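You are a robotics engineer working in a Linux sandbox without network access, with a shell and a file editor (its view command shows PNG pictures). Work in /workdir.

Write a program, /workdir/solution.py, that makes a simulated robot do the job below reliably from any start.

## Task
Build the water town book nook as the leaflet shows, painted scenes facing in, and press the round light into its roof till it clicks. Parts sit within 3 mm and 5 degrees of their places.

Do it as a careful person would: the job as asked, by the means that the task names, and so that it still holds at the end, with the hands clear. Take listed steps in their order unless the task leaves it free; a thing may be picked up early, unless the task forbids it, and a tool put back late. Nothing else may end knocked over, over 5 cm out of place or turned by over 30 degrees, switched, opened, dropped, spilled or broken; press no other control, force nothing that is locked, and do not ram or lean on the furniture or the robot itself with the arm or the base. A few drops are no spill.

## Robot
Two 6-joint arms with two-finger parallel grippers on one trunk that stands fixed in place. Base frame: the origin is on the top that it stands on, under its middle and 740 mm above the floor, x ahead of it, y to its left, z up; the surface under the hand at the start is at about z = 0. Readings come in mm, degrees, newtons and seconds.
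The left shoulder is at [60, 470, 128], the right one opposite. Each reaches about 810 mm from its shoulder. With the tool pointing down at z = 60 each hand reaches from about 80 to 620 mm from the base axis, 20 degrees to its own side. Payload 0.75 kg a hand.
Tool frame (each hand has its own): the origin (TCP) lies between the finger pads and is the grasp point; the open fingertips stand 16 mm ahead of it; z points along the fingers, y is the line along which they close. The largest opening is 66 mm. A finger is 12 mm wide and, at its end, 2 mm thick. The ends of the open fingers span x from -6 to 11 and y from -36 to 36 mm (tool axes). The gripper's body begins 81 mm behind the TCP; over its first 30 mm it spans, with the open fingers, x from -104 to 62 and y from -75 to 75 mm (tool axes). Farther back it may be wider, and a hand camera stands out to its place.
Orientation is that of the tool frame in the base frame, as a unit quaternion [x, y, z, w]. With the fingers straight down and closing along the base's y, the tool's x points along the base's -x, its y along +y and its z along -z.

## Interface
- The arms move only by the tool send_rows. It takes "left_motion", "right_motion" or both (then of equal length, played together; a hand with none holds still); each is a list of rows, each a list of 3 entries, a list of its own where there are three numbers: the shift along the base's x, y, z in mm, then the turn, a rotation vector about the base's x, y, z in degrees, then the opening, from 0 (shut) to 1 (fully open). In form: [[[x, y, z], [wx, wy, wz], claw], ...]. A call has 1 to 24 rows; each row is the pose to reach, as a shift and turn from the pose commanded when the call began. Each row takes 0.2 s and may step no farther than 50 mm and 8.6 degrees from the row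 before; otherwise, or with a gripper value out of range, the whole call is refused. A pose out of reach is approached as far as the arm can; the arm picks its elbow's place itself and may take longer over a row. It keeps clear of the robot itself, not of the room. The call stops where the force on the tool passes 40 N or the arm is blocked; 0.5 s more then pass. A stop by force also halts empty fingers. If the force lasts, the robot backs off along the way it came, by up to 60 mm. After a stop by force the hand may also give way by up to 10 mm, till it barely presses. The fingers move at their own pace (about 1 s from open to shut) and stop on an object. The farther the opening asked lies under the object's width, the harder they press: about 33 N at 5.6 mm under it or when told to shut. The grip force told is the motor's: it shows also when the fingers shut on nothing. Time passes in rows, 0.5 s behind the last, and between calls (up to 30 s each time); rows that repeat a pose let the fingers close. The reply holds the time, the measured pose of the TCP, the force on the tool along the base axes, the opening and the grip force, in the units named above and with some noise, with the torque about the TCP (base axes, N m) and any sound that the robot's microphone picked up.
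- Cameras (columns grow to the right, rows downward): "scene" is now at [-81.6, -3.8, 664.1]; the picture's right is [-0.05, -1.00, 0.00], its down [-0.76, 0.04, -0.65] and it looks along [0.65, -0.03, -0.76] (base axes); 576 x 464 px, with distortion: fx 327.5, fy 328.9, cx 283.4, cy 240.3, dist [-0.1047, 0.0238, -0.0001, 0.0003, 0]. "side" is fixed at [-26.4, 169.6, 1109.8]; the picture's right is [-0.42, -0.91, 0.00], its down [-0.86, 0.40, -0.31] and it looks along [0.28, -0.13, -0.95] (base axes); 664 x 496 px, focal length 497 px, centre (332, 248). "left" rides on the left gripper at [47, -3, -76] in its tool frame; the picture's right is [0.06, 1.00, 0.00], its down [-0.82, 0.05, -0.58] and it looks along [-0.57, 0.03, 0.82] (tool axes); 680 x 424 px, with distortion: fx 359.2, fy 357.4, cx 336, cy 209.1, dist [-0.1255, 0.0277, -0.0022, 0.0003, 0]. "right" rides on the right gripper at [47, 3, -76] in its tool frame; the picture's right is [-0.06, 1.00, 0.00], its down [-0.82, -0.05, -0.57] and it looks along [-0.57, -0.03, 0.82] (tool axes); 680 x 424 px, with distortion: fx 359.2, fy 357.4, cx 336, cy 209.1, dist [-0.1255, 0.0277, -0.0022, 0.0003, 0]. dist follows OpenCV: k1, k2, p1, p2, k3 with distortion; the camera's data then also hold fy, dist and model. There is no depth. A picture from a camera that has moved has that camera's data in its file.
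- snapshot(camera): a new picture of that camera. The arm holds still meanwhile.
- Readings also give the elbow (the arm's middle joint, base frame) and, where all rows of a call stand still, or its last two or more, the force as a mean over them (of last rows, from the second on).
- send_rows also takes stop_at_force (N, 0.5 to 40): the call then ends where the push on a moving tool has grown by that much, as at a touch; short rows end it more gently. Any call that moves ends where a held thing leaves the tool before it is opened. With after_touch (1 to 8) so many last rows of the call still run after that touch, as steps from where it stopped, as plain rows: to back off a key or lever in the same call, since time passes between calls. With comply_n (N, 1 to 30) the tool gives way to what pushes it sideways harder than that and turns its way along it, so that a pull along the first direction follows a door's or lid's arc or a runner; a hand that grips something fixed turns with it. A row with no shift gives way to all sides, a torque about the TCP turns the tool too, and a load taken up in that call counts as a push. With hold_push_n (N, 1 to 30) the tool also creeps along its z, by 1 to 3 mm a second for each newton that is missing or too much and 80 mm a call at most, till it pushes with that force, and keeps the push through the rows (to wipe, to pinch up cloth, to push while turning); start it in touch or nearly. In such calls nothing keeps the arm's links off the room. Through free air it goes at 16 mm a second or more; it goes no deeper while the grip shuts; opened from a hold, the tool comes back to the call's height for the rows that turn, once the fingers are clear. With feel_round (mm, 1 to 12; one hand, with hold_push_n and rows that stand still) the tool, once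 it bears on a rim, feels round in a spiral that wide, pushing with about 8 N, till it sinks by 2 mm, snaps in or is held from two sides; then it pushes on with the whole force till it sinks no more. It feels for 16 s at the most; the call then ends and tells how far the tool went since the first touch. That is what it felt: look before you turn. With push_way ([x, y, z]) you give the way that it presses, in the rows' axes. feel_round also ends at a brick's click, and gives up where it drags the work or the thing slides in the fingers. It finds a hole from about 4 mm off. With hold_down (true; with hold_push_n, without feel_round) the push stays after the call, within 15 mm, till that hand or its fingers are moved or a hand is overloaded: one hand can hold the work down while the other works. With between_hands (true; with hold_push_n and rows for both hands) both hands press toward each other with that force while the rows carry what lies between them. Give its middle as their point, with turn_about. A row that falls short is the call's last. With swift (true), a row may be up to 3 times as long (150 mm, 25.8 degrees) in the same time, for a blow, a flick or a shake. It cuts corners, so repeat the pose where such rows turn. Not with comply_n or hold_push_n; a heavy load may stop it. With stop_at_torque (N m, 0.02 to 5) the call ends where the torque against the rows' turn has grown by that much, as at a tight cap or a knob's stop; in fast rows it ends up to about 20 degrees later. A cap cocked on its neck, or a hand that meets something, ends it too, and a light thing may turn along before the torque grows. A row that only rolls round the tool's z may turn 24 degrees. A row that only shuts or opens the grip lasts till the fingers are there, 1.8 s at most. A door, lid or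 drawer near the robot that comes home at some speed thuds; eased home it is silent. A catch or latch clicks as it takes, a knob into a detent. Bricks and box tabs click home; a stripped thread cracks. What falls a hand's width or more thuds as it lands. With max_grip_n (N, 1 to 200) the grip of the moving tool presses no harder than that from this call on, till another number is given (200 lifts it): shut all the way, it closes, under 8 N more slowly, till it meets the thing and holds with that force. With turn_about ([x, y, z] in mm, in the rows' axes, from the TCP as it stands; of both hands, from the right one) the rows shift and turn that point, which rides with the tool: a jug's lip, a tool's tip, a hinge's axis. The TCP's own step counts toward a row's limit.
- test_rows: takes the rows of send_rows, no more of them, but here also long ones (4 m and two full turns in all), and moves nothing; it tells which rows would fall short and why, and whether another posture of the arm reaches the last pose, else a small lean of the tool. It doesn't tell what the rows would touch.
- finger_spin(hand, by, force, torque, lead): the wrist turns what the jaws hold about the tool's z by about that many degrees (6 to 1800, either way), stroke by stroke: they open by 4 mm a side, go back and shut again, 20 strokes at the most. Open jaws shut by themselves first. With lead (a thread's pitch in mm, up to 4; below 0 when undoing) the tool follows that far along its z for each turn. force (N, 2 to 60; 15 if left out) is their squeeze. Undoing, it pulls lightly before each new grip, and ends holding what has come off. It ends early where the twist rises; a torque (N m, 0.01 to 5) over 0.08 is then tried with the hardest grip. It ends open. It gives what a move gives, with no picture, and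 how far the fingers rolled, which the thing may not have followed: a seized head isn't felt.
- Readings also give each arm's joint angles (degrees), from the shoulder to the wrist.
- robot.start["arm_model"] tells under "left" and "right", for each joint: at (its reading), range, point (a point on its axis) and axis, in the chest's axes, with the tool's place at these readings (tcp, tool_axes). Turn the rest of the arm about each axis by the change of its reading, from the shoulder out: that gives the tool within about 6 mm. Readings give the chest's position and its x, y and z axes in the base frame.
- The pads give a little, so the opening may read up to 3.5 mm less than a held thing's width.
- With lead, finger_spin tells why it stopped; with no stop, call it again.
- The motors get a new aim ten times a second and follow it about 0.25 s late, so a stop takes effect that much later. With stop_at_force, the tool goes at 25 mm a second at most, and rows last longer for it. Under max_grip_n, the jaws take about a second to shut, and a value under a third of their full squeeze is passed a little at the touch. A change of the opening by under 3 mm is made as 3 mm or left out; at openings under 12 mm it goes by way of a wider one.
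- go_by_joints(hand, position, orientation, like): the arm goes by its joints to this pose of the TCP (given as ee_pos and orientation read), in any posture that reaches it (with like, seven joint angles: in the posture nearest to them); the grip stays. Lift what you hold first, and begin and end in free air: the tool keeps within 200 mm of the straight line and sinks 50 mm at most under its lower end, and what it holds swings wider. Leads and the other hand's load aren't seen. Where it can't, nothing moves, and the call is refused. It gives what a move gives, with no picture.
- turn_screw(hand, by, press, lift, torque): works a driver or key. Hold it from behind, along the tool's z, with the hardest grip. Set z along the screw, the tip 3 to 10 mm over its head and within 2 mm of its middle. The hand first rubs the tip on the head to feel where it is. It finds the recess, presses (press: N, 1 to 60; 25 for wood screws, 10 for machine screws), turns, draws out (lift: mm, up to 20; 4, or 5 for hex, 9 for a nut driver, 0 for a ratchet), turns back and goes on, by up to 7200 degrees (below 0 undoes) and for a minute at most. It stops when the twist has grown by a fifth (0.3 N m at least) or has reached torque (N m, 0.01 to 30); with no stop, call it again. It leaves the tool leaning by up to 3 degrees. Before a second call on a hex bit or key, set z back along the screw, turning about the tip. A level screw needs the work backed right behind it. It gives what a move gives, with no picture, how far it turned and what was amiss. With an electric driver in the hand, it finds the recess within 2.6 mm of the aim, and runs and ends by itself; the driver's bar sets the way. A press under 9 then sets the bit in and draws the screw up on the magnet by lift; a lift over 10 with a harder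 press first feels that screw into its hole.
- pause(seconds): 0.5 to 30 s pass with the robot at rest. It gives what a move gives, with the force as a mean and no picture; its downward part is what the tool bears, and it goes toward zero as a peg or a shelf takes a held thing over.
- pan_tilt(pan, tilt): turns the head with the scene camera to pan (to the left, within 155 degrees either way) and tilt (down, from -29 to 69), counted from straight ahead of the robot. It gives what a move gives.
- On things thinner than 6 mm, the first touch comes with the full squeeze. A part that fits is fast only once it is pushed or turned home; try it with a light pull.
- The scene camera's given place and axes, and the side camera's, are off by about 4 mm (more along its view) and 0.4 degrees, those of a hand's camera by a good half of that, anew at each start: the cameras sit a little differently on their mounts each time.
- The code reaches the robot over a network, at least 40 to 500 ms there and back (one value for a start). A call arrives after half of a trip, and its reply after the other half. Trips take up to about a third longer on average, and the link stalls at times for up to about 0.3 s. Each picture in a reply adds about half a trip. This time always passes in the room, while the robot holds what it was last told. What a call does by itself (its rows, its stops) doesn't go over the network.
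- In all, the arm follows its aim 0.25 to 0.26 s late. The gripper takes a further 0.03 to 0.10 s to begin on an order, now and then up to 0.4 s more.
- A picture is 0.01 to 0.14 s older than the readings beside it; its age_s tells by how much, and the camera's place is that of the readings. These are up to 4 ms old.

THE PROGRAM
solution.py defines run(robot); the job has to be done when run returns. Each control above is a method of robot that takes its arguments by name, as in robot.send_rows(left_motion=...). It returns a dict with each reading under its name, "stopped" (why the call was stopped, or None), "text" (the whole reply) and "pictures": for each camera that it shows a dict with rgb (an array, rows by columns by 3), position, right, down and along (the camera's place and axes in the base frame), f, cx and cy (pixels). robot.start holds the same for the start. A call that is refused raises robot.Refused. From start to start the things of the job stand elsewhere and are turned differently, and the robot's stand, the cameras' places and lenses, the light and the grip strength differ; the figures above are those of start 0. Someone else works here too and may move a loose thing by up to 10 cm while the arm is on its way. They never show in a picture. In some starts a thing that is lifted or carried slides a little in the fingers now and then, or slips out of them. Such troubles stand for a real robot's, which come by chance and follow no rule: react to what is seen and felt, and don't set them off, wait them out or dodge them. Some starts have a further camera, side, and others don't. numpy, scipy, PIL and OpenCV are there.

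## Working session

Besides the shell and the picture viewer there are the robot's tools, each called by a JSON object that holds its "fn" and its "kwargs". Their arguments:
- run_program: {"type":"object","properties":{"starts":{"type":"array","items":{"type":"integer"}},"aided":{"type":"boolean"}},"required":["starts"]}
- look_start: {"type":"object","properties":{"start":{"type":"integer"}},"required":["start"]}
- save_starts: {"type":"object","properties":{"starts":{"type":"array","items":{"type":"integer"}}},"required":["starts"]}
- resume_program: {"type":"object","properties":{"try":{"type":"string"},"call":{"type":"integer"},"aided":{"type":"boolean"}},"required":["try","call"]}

Start 0 reads:
clock: 0.0
left_ee_pos: [310.3, 168.9, 226.6]
left_orientation: [0.002, 1.0, 0.009, -0.007]
left_wrist_force: [-1.1, 0.5, -0.3]
left_torque: [-0.03, -0.01, 0.0]
left_gripper_width: 66.0
left_grip_force: 0.0
left_joint angles: [50.3, 7.1, 0.0, 81.4, 0.0, 92.8, 50.0]
left_elbow: [121.1, 395.9, 417.9]
right_ee_pos: [338.3, -94.0, 225.6]
right_orientation: [-0.004, 1.0, -0.008, -0.006]
right_wrist_force: [-0.2, 0.5, -1.1]
right_torque: [0.0, -0.03, 0.0]
right_gripper_width: 66.0
right_grip_force: 0.2
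right_joint angles: [53.5, 23.8, 0.0, 57.3, 0.1, 100.1, 53.0]
right_elbow: [165.1, -328.8, 379.0]
chest position: [0.2, 0.0, 127.9]
chest axes: [[1.0, 0.0004, 0.0], [-0.0004, 1.0, 0.0], [0.0, 0.0, 1.0]]
head pan, tilt: [-2.7, 49.3]
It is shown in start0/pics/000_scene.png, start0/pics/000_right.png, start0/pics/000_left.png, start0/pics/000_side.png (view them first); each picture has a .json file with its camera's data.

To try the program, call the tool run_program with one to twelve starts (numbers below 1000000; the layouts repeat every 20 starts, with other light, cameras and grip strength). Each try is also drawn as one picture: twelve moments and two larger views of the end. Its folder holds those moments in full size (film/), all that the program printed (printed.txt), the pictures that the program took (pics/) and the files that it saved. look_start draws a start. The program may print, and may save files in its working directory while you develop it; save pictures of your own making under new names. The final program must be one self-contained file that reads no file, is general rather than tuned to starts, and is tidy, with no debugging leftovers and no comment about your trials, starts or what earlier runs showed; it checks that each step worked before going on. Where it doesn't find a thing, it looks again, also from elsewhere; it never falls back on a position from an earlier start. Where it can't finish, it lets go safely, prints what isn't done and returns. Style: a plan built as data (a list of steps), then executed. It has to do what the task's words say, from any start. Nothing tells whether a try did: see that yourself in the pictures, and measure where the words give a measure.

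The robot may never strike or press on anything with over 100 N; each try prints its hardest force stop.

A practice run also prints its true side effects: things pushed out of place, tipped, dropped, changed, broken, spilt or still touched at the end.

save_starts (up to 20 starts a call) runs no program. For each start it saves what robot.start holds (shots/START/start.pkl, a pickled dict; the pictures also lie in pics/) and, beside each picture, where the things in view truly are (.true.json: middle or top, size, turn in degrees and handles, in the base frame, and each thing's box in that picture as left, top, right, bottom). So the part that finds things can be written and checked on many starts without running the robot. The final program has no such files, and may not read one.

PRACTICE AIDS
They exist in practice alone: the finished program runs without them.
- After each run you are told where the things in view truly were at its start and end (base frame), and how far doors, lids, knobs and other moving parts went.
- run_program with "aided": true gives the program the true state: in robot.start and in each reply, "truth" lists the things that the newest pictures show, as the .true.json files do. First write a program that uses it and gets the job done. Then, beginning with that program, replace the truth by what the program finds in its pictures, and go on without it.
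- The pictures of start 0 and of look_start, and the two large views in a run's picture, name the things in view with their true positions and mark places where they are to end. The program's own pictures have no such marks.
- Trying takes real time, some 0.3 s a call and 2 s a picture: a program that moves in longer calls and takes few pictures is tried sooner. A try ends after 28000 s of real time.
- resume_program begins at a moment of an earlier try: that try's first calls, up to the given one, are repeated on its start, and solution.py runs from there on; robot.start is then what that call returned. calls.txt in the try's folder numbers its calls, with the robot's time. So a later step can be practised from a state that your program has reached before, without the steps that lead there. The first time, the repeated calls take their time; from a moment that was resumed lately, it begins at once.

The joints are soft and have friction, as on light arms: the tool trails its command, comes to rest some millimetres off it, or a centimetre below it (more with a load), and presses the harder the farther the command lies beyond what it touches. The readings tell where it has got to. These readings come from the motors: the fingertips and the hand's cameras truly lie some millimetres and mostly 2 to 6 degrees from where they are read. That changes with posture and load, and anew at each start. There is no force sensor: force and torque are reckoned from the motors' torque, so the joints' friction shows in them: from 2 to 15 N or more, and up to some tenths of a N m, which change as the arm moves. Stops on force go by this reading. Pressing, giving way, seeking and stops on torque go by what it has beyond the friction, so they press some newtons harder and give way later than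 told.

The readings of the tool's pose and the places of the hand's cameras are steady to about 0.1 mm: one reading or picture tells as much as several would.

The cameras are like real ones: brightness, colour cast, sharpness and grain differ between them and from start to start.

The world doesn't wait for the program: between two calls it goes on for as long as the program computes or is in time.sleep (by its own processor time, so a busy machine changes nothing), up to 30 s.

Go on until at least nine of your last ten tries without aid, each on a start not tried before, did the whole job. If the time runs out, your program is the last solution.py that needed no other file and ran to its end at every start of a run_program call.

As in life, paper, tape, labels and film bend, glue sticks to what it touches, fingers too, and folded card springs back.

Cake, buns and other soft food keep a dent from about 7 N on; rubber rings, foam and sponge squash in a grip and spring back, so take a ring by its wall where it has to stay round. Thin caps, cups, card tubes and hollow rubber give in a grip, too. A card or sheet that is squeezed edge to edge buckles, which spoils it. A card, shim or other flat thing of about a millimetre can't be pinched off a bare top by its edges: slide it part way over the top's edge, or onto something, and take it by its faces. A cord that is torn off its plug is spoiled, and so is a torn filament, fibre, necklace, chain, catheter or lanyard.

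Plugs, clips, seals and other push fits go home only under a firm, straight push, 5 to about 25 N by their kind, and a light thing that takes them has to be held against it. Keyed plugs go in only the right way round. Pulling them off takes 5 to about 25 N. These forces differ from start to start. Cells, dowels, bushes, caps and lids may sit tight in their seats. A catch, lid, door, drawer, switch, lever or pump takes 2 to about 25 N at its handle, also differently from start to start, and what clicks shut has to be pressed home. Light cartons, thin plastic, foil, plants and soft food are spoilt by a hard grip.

```bash
cd /workdir; ls -laR . | head -50; cat start0/pics/*.json; nproc; free -g; python3 -c "import cv2, scipy, numpy; print(cv2.__version__, scipy.__version__, numpy.__version__)"
```

```text
.:
total 16
drwxr-xr-x  4 agent agent 4096 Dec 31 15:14 .
drwxr-xr-x 22 root  root  4096 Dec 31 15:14 ..
drwxr-xr-x  2 agent agent 4096 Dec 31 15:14 pics
drwxr-xr-x  3 agent agent 4096 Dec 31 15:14 start0

./pics:
total 8
drwxr-xr-x 2 agent agent 4096 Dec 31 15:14 .
drwxr-xr-x 4 agent agent 4096 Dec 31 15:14 ..

./start0:
total 12
drwxr-xr-x 3 agent agent 4096 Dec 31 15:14 .
drwxr-xr-x 4 agent agent 4096 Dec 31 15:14 ..
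drwxr-xr-x 2 agent agent 4096 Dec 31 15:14 pics

./start0/pics:
total 1668
drwxr-xr-x 2 agent agent   4096 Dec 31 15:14 .
drwxr-xr-x 3 agent agent   4096 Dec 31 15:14 ..
-rw-r--r-- 1 agent agent    274 Jan  1  1970 000_left.json
-rw-r--r-- 1 agent agent 447206 Jan  1  1970 000_left.png
-rw-r--r-- 1 agent agent    276 Jan  1  1970 000_right.json
-rw-r--r-- 1 agent agent 344552 Jan  1  1970 000_right.png
-rw-r--r-- 1 agent agent    273 Jan  1  1970 000_scene.json
-rw-r--r-- 1 agent agent 338405 Jan  1  1970 000_scene.png
-rw-r--r-- 1 agent agent    196 Jan  1  1970 000_side.json
-rw-r--r-- 1 agent agent 541249 Jan  1  1970 000_side.png
{"position": [264.9, 164.9, 303.0], "right": [-0.0555, 0.9983, 0.0184], "down": [0.8248, 0.0355, 0.5643], "along": [0.5627, 0.0465, -0.8254], "f": 359.2, "cx": 336.0, "cy": 209.1, "fy": 357.4, "dist": [-0.1255, 0.0277, -0.0022, 0.0003, 0], "model": "radial", "age_s": 0.037}{"position": [293.0, -91.3, 301.7], "right": [0.0518, 0.9985, -0.0159], "down": [0.8241, -0.0338, 0.5653], "along": [0.5639, -0.0423, -0.8247], "f": 359.2, "cx": 336.0, "cy": 209.1, "fy": 357.4, "dist": [-0.1255, 0.0277, -0.0022, 0.0003, 0], "model": "radial", "age_s": 0.044}{"position": [-81.6, -3.8, 664.1], "right": [-0.0468, -0.9989, 0.0], "down": [-0.7572, 0.0355, -0.6522], "along": [0.6515, -0.0305, -0.758], "f": 327.5, "cx": 283.4, "cy": 240.3, "fy": 328.9, "dist": [-0.1047, 0.0238, -0.0001, 0.0003, 0], "model": "radial", "age_s": 0.021}{"position": [-26.4, 169.6, 1109.8], "right": [-0.4211, -0.907, 0.0], "down": [-0.8611, 0.3998, -0.3142], "along": [0.2849, -0.1323, -0.9494], "f": 497.3, "cx": 332.0, "cy": 248.0, "age_s": 0.089}2
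               total        used        free      shared  buff/cache   available
Mem:               3           0           3           0           0           3
Swap:              0           0           0
4.12.0 1.16.1 2.3.5
```

View /workdir/start0/pics/000_scene.png

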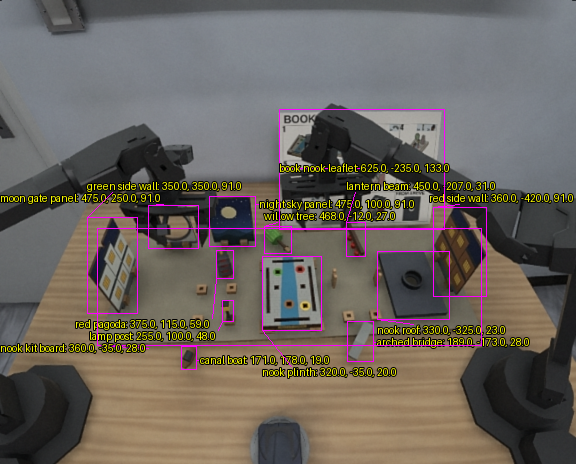

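View /workdir/start0/pics/000_right.png

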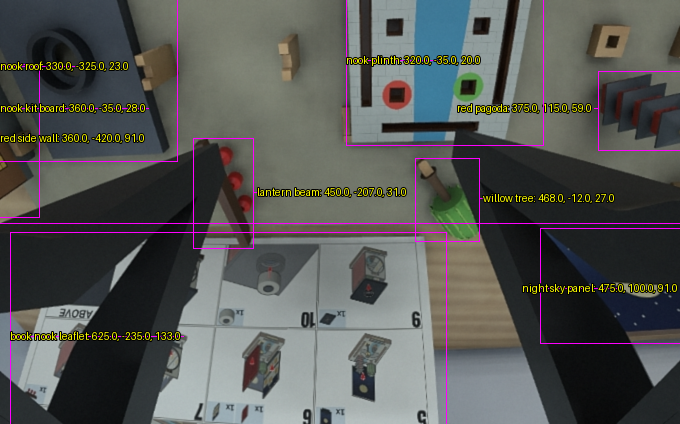

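View /workdir/start0/pics/000_left.png

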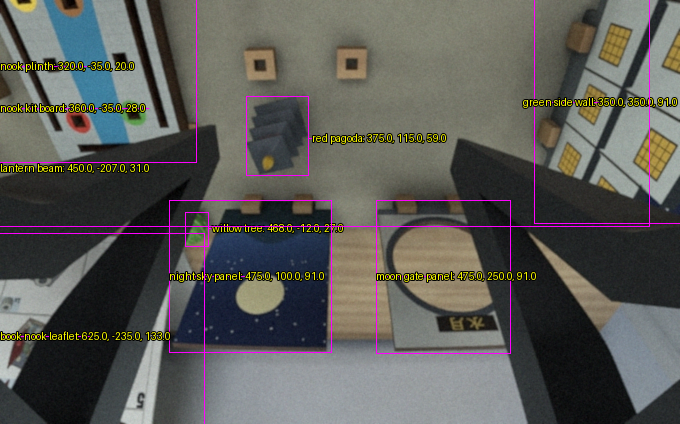

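View /workdir/start0/pics/000_side.png

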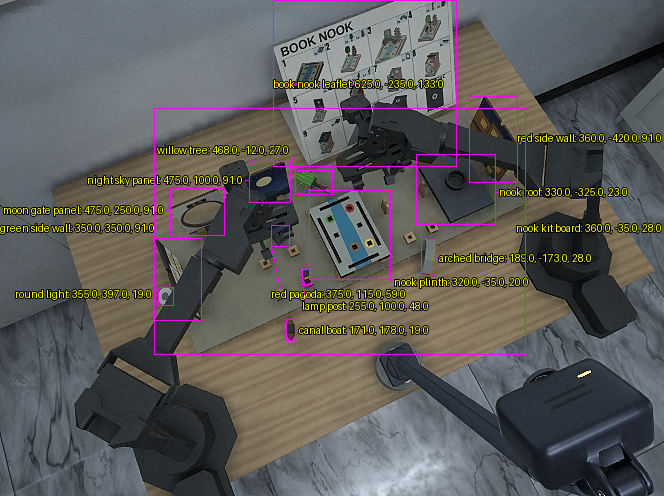

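{"fn": "save_starts", "kwargs": {"starts": [0,1,2,3,4,5,6,7,8,9,10,11,12,13,14,15,16,17,18,19]}}

```text
shots/0: start.pkl, pics/000_scene.true.json, pics/000_right.true.json, pics/000_left.true.json, pics/000_side.true.json
shots/1: start.pkl, pics/000_scene.true.json, pics/000_right.true.json, pics/000_left.true.json, pics/000_side.true.json
shots/2: start.pkl, pics/000_scene.true.json, pics/000_right.true.json, pics/000_left.true.json, pics/000_side.true.json
shots/3: start.pkl, pics/000_scene.true.json, pics/000_right.true.json, pics/000_left.true.json, pics/000_side.true.json
shots/4: start.pkl, pics/000_scene.true.json, pics/000_right.true.json, pics/000_left.true.json, pics/000_side.true.json
shots/5: start.pkl, pics/000_scene.true.json, pics/000_right.true.json, pics/000_left.true.json, pics/000_side.true.json
shots/6: start.pkl, pics/000_scene.true.json, pics/000_right.true.json, pics/000_left.true.json, pics/000_side.true.json
shots/7: start.pkl, pics/000_scene.true.json, pics/000_right.true.json, pics/000_left.true.json, pics/000_side.true.json
shots/8: start.pkl, pics/000_scene.true.json, pics/000_right.true.json, pics/000_left.true.json, pics/000_side.true.json
shots/9: start.pkl, pics/000_scene.true.json, pics/000_right.true.json, pics/000_left.true.json, pics/000_side.true.json
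shots/10: start.pkl, pics/000_scene.true.json, pics/000_right.true.json, pics/000_left.true.json, pics/000_side.true.json
shots/11: start.pkl, pics/000_scene.true.json, pics/000_right.true.json, pics/000_left.true.json, pics/000_side.true.json
shots/12: start.pkl, pics/000_scene.true.json, pics/000_right.true.json, pics/000_left.true.json, pics/000_side.true.json
shots/13: start.pkl, pics/000_scene.true.json, pics/000_right.true.json, pics/000_left.true.json, pics/000_side.true.json
shots/14: start.pkl, pics/000_scene.true.json, pics/000_right.true.json, pics/000_left.true.json, pics/000_side.true.json
shots/15: start.pkl, pics/000_scene.true.json, pics/000_right.true.json, pics/000_left.true.json, pics/000_side.true.json
shots/16: start.pkl, pics/000_scene.true.json, pics/000_right.true.json, pics/000_left.true.json, pics/000_side.true.json
shots/17: start.pkl, pics/000_scene.true.json, pics/000_right.true.json, pics/000_left.true.json, pics/000_side.true.json
shots/18: start.pkl, pics/000_scene.true.json, pics/000_right.true.json, pics/000_left.true.json, pics/000_side.true.json
shots/19: start.pkl, pics/000_scene.true.json, pics/000_right.true.json, pics/000_left.true.json, pics/000_side.true.json
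```

```bash
cd /workdir; ls -R shots/0; cat shots/0/pics/000_scene.true.json; echo; cat shots/0/pics/000_side.true.json; python3 -c "
import pickle
s=pickle.load(open('shots/0/start.pkl','rb'))
for k,v in s.items():
    if k=='pictures':
        for c,p in v.items(): print(c,{a:(b if a!='rgb' else b.shape) for a,b in p.items()})
    else: print(k,':',v)
"; pip list 2>/dev/null; which gcc g++ cc clang
```

```text
shots/0:
pics
start.pkl

shots/0/pics:
000_left.json
000_left.png
000_left.true.json
000_right.json
000_right.png
000_right.true.json
000_scene.json
000_scene.png
000_scene.true.json
000_side.json
000_side.png
000_side.true.json
{"time_s": 0.0, "things": [{"name": "red pagoda", "centre": [375.0, 115.0, 59.0], "size": [34.0, 34.0, 100.0], "yaw": -77.0, "tilt": 0, "foot_top_z": [9.0, 109.0], "box": [216, 250, 233, 278]}, {"name": "willow tree", "centre": [468.0, -12.0, 27.0], "size": [36.0, 36.0, 96.0], "yaw": 126.0, "tilt": 91, "foot_top_z": [5.0, 50.0], "box": [264, 226, 291, 253]}, {"name": "lamp post", "centre": [255.0, 100.0, 48.0], "size": [15.0, 15.0, 78.0], "yaw": -90.0, "tilt": 0, "foot_top_z": [9.0, 87.0], "box": [222, 300, 233, 321]}, {"name": "canal boat", "centre": [171.0, 178.0, 19.0], "size": [18.0, 44.0, 37.0], "yaw": -112.0, "tilt": 0, "foot_top_z": [0.0, 37.0], "box": [181, 346, 196, 369]}, {"name": "arched bridge", "centre": [189.0, -173.0, 28.0], "size": [80.0, 20.0, 46.0], "yaw": -34.0, "tilt": 9, "foot_top_z": [-1.0, 56.0], "box": [347, 321, 373, 361]}, {"name": "night sky panel", "centre": [475.0, 100.0, 91.0], "size": [105.0, 5.0, 164.0], "yaw": -90.0, "tilt": 0, "foot_top_z": [9.0, 173.0], "box": [209, 196, 255, 246]}, {"name": "moon gate panel", "centre": [475.0, 250.0, 91.0], "size": [105.0, 5.0, 164.0], "yaw": -90.0, "tilt": 0, "foot_top_z":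 [9.0, 173.0], "box": [148, 205, 198, 248]}, {"name": "green side wall", "centre": [350.0, 350.0, 91.0], "size": [5.0, 150.0, 164.0], "yaw": -90.0, "tilt": 0, "foot_top_z": [9.0, 173.0], "box": [87, 217, 137, 313]}, {"name": "red side wall", "centre": [360.0, -420.0, 91.0], "size": [5.0, 150.0, 164.0], "yaw": 90.0, "tilt": 0, "foot_top_z": [9.0, 173.0], "box": [433, 207, 486, 296]}, {"name": "lantern beam", "centre": [450.0, -207.0, 31.0], "size": [105.0, 15.0, 44.0], "yaw": 10.0, "tilt": 0, "foot_top_z": [9.0, 53.0], "box": [346, 222, 365, 256]}, {"name": "nook roof", "centre": [330.0, -325.0, 23.0], "size": [119.0, 175.0, 28.0], "yaw": -90.0, "tilt": 0, "foot_top_z": [9.0, 37.0], "box": [377, 251, 449, 319]}, {"name": "round light", "centre": [355.0, 397.0, 19.0], "size": [40.0, 40.0, 26.0], "yaw": -25.0, "tilt": 21, "foot_top_z": [-3.0, 41.0]}, {"name": "nook plinth", "centre": [320.0, -35.0, 20.0], "size": [124.0, 180.0, 22.0], "yaw": -90.0, "tilt": 0, "foot_top_z": [9.0, 31.0], "box": [262, 256, 321, 330]}, {"name": "nook kit board", "centre": [360.0, -35.0, 28.0], "size": [840.0, 300.0, 56.0], "yaw": -90.0, "tilt": 0, "foot_top_z": [0.0, 56.0], "box": [97, 228, 481, 345]}, {"name": "book nook leaflet", "centre": [625.0, -235.0, 133.0], "size": [420.0, 193.0, 265.0], "yaw": -90.0, "tilt": 0, "foot_top_z": [0.0, 265.0], "box": [279, 109, 444, 229]}]}
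{"time_s": 0.0, "things": [{"name": "red pagoda", "centre": [375.0, 115.0, 59.0], "size": [34.0, 34.0, 100.0], "yaw": -77.0, "tilt": 0, "foot_top_z": [9.0, 109.0], "box": [271, 225, 289, 246]}, {"name": "willow tree", "centre": [468.0, -12.0, 27.0], "size": [36.0, 36.0, 96.0], "yaw": 126.0, "tilt": 91, "foot_top_z": [5.0, 50.0], "box": [295, 170, 332, 194]}, {"name": "lamp post", "centre": [255.0, 100.0, 48.0], "size": [15.0, 15.0, 78.0], "yaw": -90.0, "tilt": 0, "foot_top_z": [9.0, 87.0], "box": [302, 269, 311, 284]}, {"name": "canal boat", "centre": [171.0, 178.0, 19.0], "size": [18.0, 44.0, 37.0], "yaw": -112.0, "tilt": 0, "foot_top_z": [0.0, 37.0], "box": [286, 319, 295, 340]}, {"name": "arched bridge", "centre": [189.0, -173.0, 28.0], "size": [80.0, 20.0, 46.0], "yaw": -34.0, "tilt": 9, "foot_top_z": [-1.0, 56.0], "box": [421, 239, 435, 275]}, {"name": "night sky panel", "centre": [475.0, 100.0, 91.0], "size": [105.0, 5.0, 164.0], "yaw": -90.0, "tilt": 0, "foot_top_z": [9.0, 173.0], "box": [249, 161, 290, 202]}, {"name": "moon gate panel", "centre": [475.0, 250.0, 91.0], "size": [105.0, 5.0, 164.0], "yaw": -90.0, "tilt": 0, "foot_top_z": [9.0, 173.0], "box": [170, 188, 224, 235]}, {"name": "green side wall", "centre": [350.0, 350.0, 91.0], "size": [5.0, 150.0, 164.0], "yaw": -90.0, "tilt": 0, "foot_top_z": [9.0, 173.0], "box": [154, 238, 201, 320]}, {"name": "red side wall", "centre": [360.0, -420.0, 91.0], "size": [5.0, 150.0, 164.0], "yaw": 90.0, "tilt": 0, "foot_top_z": [9.0, 173.0], "box": [469, 96, 517, 182]}, {"name": "lantern beam", "centre": [450.0, -207.0, 31.0], "size": [105.0, 15.0, 44.0], "yaw": 10.0, "tilt": 0, "foot_top_z": [9.0, 53.0]}, {"name": "nook roof", "centre": [330.0, -325.0, 23.0], "size": [119.0, 175.0, 28.0], "yaw": -90.0, "tilt": 0, "foot_top_z":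 [9.0, 37.0], "box": [416, 154, 495, 224]}, {"name": "round light", "centre": [355.0, 397.0, 19.0], "size": [40.0, 40.0, 26.0], "yaw": -25.0, "tilt": 21, "foot_top_z": [-3.0, 41.0], "box": [158, 287, 173, 305]}, {"name": "nook plinth", "centre": [320.0, -35.0, 20.0], "size": [124.0, 180.0, 22.0], "yaw": -90.0, "tilt": 0, "foot_top_z": [9.0, 31.0], "box": [309, 190, 390, 279]}, {"name": "nook kit board", "centre": [360.0, -35.0, 28.0], "size": [840.0, 300.0, 56.0], "yaw": -90.0, "tilt": 0, "foot_top_z": [0.0, 56.0], "box": [154, 108, 525, 354]}, {"name": "book nook leaflet", "centre": [625.0, -235.0, 133.0], "size": [420.0, 193.0, 265.0], "yaw": -90.0, "tilt": 0, "foot_top_z": [0.0, 265.0], "box": [273, 0, 456, 166]}]}stopped : None
text : clock: 0.0
left_ee_pos: [310.3, 168.9, 226.6]
left_orientation: [0.002, 1.0, 0.009, -0.007]
left_wrist_force: [-1.1, 0.5, -0.3]
left_torque: [-0.03, -0.01, 0.0]
left_gripper_width: 66.0
left_grip_force: 0.0
left_joint angles: [50.3, 7.1, 0.0, 81.4, 0.0, 92.8, 50.0]
left_elbow: [121.1, 395.9, 417.9]
right_ee_pos: [338.3, -94.0, 225.6]
right_orientation: [-0.004, 1.0, -0.008, -0.006]
right_wrist_force: [-0.2, 0.5, -1.1]
right_torque: [0.0, -0.03, 0.0]
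right_gripper_width: 66.0
right_grip_force: 0.2
right_joint angles: [53.5, 23.8, 0.0, 57.3, 0.1, 100.1, 53.0]
right_elbow: [165.1, -328.8, 379.0]
chest position: [0.2, 0.0, 127.9]
chest axes: [[1.0, 0.0004, 0.0], [-0.0004, 1.0, 0.0], [0.0, 0.0, 1.0]]
head pan, tilt: [-2.7, 49.3]
clock : 0.0
left_ee_pos : [310.3, 168.9, 226.6]
left_orientation : [0.002, 1.0, 0.009, -0.007]
left_wrist_force : [-1.1, 0.5, -0.3]
left_torque : [-0.03, -0.01, 0.0]
left_gripper_width : 66.0
left_grip_force : 0.0
left_joint angles : [50.3, 7.1, 0.0, 81.4, 0.0, 92.8, 50.0]
left_elbow : [121.1, 395.9, 417.9]
right_ee_pos : [338.3, -94.0, 225.6]
right_orientation : [-0.004, 1.0, -0.008, -0.006]
right_wrist_force : [-0.2, 0.5, -1.1]
right_torque : [0.0, -0.03, 0.0]
right_gripper_width : 66.0
right_grip_force : 0.2
right_joint angles : [53.5, 23.8, 0.0, 57.3, 0.1, 100.1, 53.0]
right_elbow : [165.1, -328.8, 379.0]
chest position : [0.2, 0.0, 127.9]
chest axes : [[1.0, 0.0004, 0.0], [-0.0004, 1.0, 0.0], [0.0, 0.0, 1.0]]
head pan, tilt : [-2.7, 49.3]
scene {'position': array([-81.6,  -3.8, 664.1]), 'right': array([-0.0468, -0.9989,  0.    ]), 'down': array([-0.7572,  0.0355, -0.6522]), 'along': array([ 0.6515, -0.0305, -0.758 ]), 'f': 327.5, 'cx': 283.4, 'cy': 240.3, 'fy': 328.9, 'dist': array([-1.047e-01,  2.380e-02, -1.000e-04,  3.000e-04,  0.000e+00]), 'model': 'radial', 'age_s': 0.021, 'rgb': (464, 576, 3)}
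right {'position': array([293. , -91.3, 301.7]), 'right': array([ 0.0518,  0.9985, -0.0159]), 'down': array([ 0.8241, -0.0338,  0.5653]), 'along': array([ 0.5639, -0.0423, -0.8247]), 'f': 359.2, 'cx': 336.0, 'cy': 209.1, 'fy': 357.4, 'dist': array([-0.1255,  0.0277, -0.0022,  0.0003,  0.    ]), 'model': 'radial', 'age_s': 0.044, 'rgb': (424, 680, 3)}
left {'position': array([264.9, 164.9, 303. ]), 'right': array([-0.0555,  0.9983,  0.0184]), 'down': array([0.8248, 0.0355, 0.5643]), 'along': array([ 0.5627,  0.0465, -0.8254]), 'f': 359.2, 'cx': 336.0, 'cy': 209.1, 'fy': 357.4, 'dist': array([-0.1255,  0.0277, -0.0022,  0.0003,  0.    ]), 'model': 'radial', 'age_s': 0.037, 'rgb': (424, 680, 3)}
side {'position': array([ -26.4,  169.6, 1109.8]), 'right': array([-0.4211, -0.907 ,  0.    ]), 'down': array([-0.8611,  0.3998, -0.3142]), 'along': array([ 0.2849, -0.1323, -0.9494]), 'f': 497.3, 'cx': 332.0, 'cy': 248.0, 'age_s': 0.089, 'rgb': (496, 664, 3)}
arm_model : {'left': {'at': [50.26, 7.14, 0.0, 81.37, 0.01, 92.78, 49.96], 'range': [[-175.0, 175.0], [-104.0, 70.0], [0.0, 0.0], [2.0, 178.0], [-175.0, 175.0], [-105.0, 126.0], [-175.0, 175.0]], 'point': [[60.0, 470.0, -48.0], [60.0, 470.0, 0.0], [60.0, 470.0, 0.0], [121.6, 395.9, 290.3], [249.4, 242.2, 295.5], [313.3, 165.3, 298.2], [311.8, 167.1, 193.4]], 'axis': [[0.0, 0.0, -1.0], [0.769, 0.6393, 0.0], [0.0, 0.0, 0.0], [0.769, 0.6393, 0.0], [-0.639, 0.7687, -0.0261], [0.769, 0.6393, -0.0002], [0.0145, -0.0171, 0.9997]], 'slides': [False, False, False, False, False, False, False], 'tcp': [310.5, 168.7, 98.5], 'tool_axes': [[-0.9999, 0.0043, 0.0137], [0.0046, 0.9998, 0.0171], [-0.0137, 0.0171, -0.9998]]}, 'right': {'at': [53.46, 23.77, 0.0, 57.31, 0.07, 100.11, 52.99], 'range': [[-175.0, 175.0], [-104.0, 70.0], [0.0, 0.0], [2.0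, 178.0], [-175.0, 175.0], [-105.0, 126.0], [-175.0, 175.0]], 'point': [[60.0, -470.0, -48.0], [60.0, -470.0, 0.0], [60.0, -470.0, 0.0], [164.4, -329.1, 250.6], [282.1, -170.3, 281.6], [340.9, -91.0, 297.1], [339.5, -92.6, 192.4]], 'axis': [[0.0, 0.0, 1.0], [-0.8035, 0.5954, 0.0], [0.0, 0.0, 0.0], [-0.8035, 0.5954, 0.0], [0.5882, 0.7937, 0.1551], [-0.8036, 0.5952, 0.0012], [-0.0132, -0.0159, -0.9998]], 'slides': [False, False, False, False, False, False, False], 'tcp': [338.3, -94.1, 97.4], 'tool_axes': [[-0.9999, -0.0075, 0.0125], [-0.0077, 0.9998, -0.0158], [-0.0124, -0.0159, -0.9998]]}}which: no gcc in (/usr/local/sbin:/usr/local/bin:/usr/sbin:/usr/bin:/sbin:/bin)
which: no g++ in (/usr/local/sbin:/usr/local/bin:/usr/sbin:/usr/bin:/sbin:/bin)
which: no cc in (/usr/local/sbin:/usr/local/bin:/usr/sbin:/usr/bin:/sbin:/bin)
which: no clang in (/usr/local/sbin:/usr/local/bin:/usr/sbin:/usr/bin:/sbin:/bin)
```

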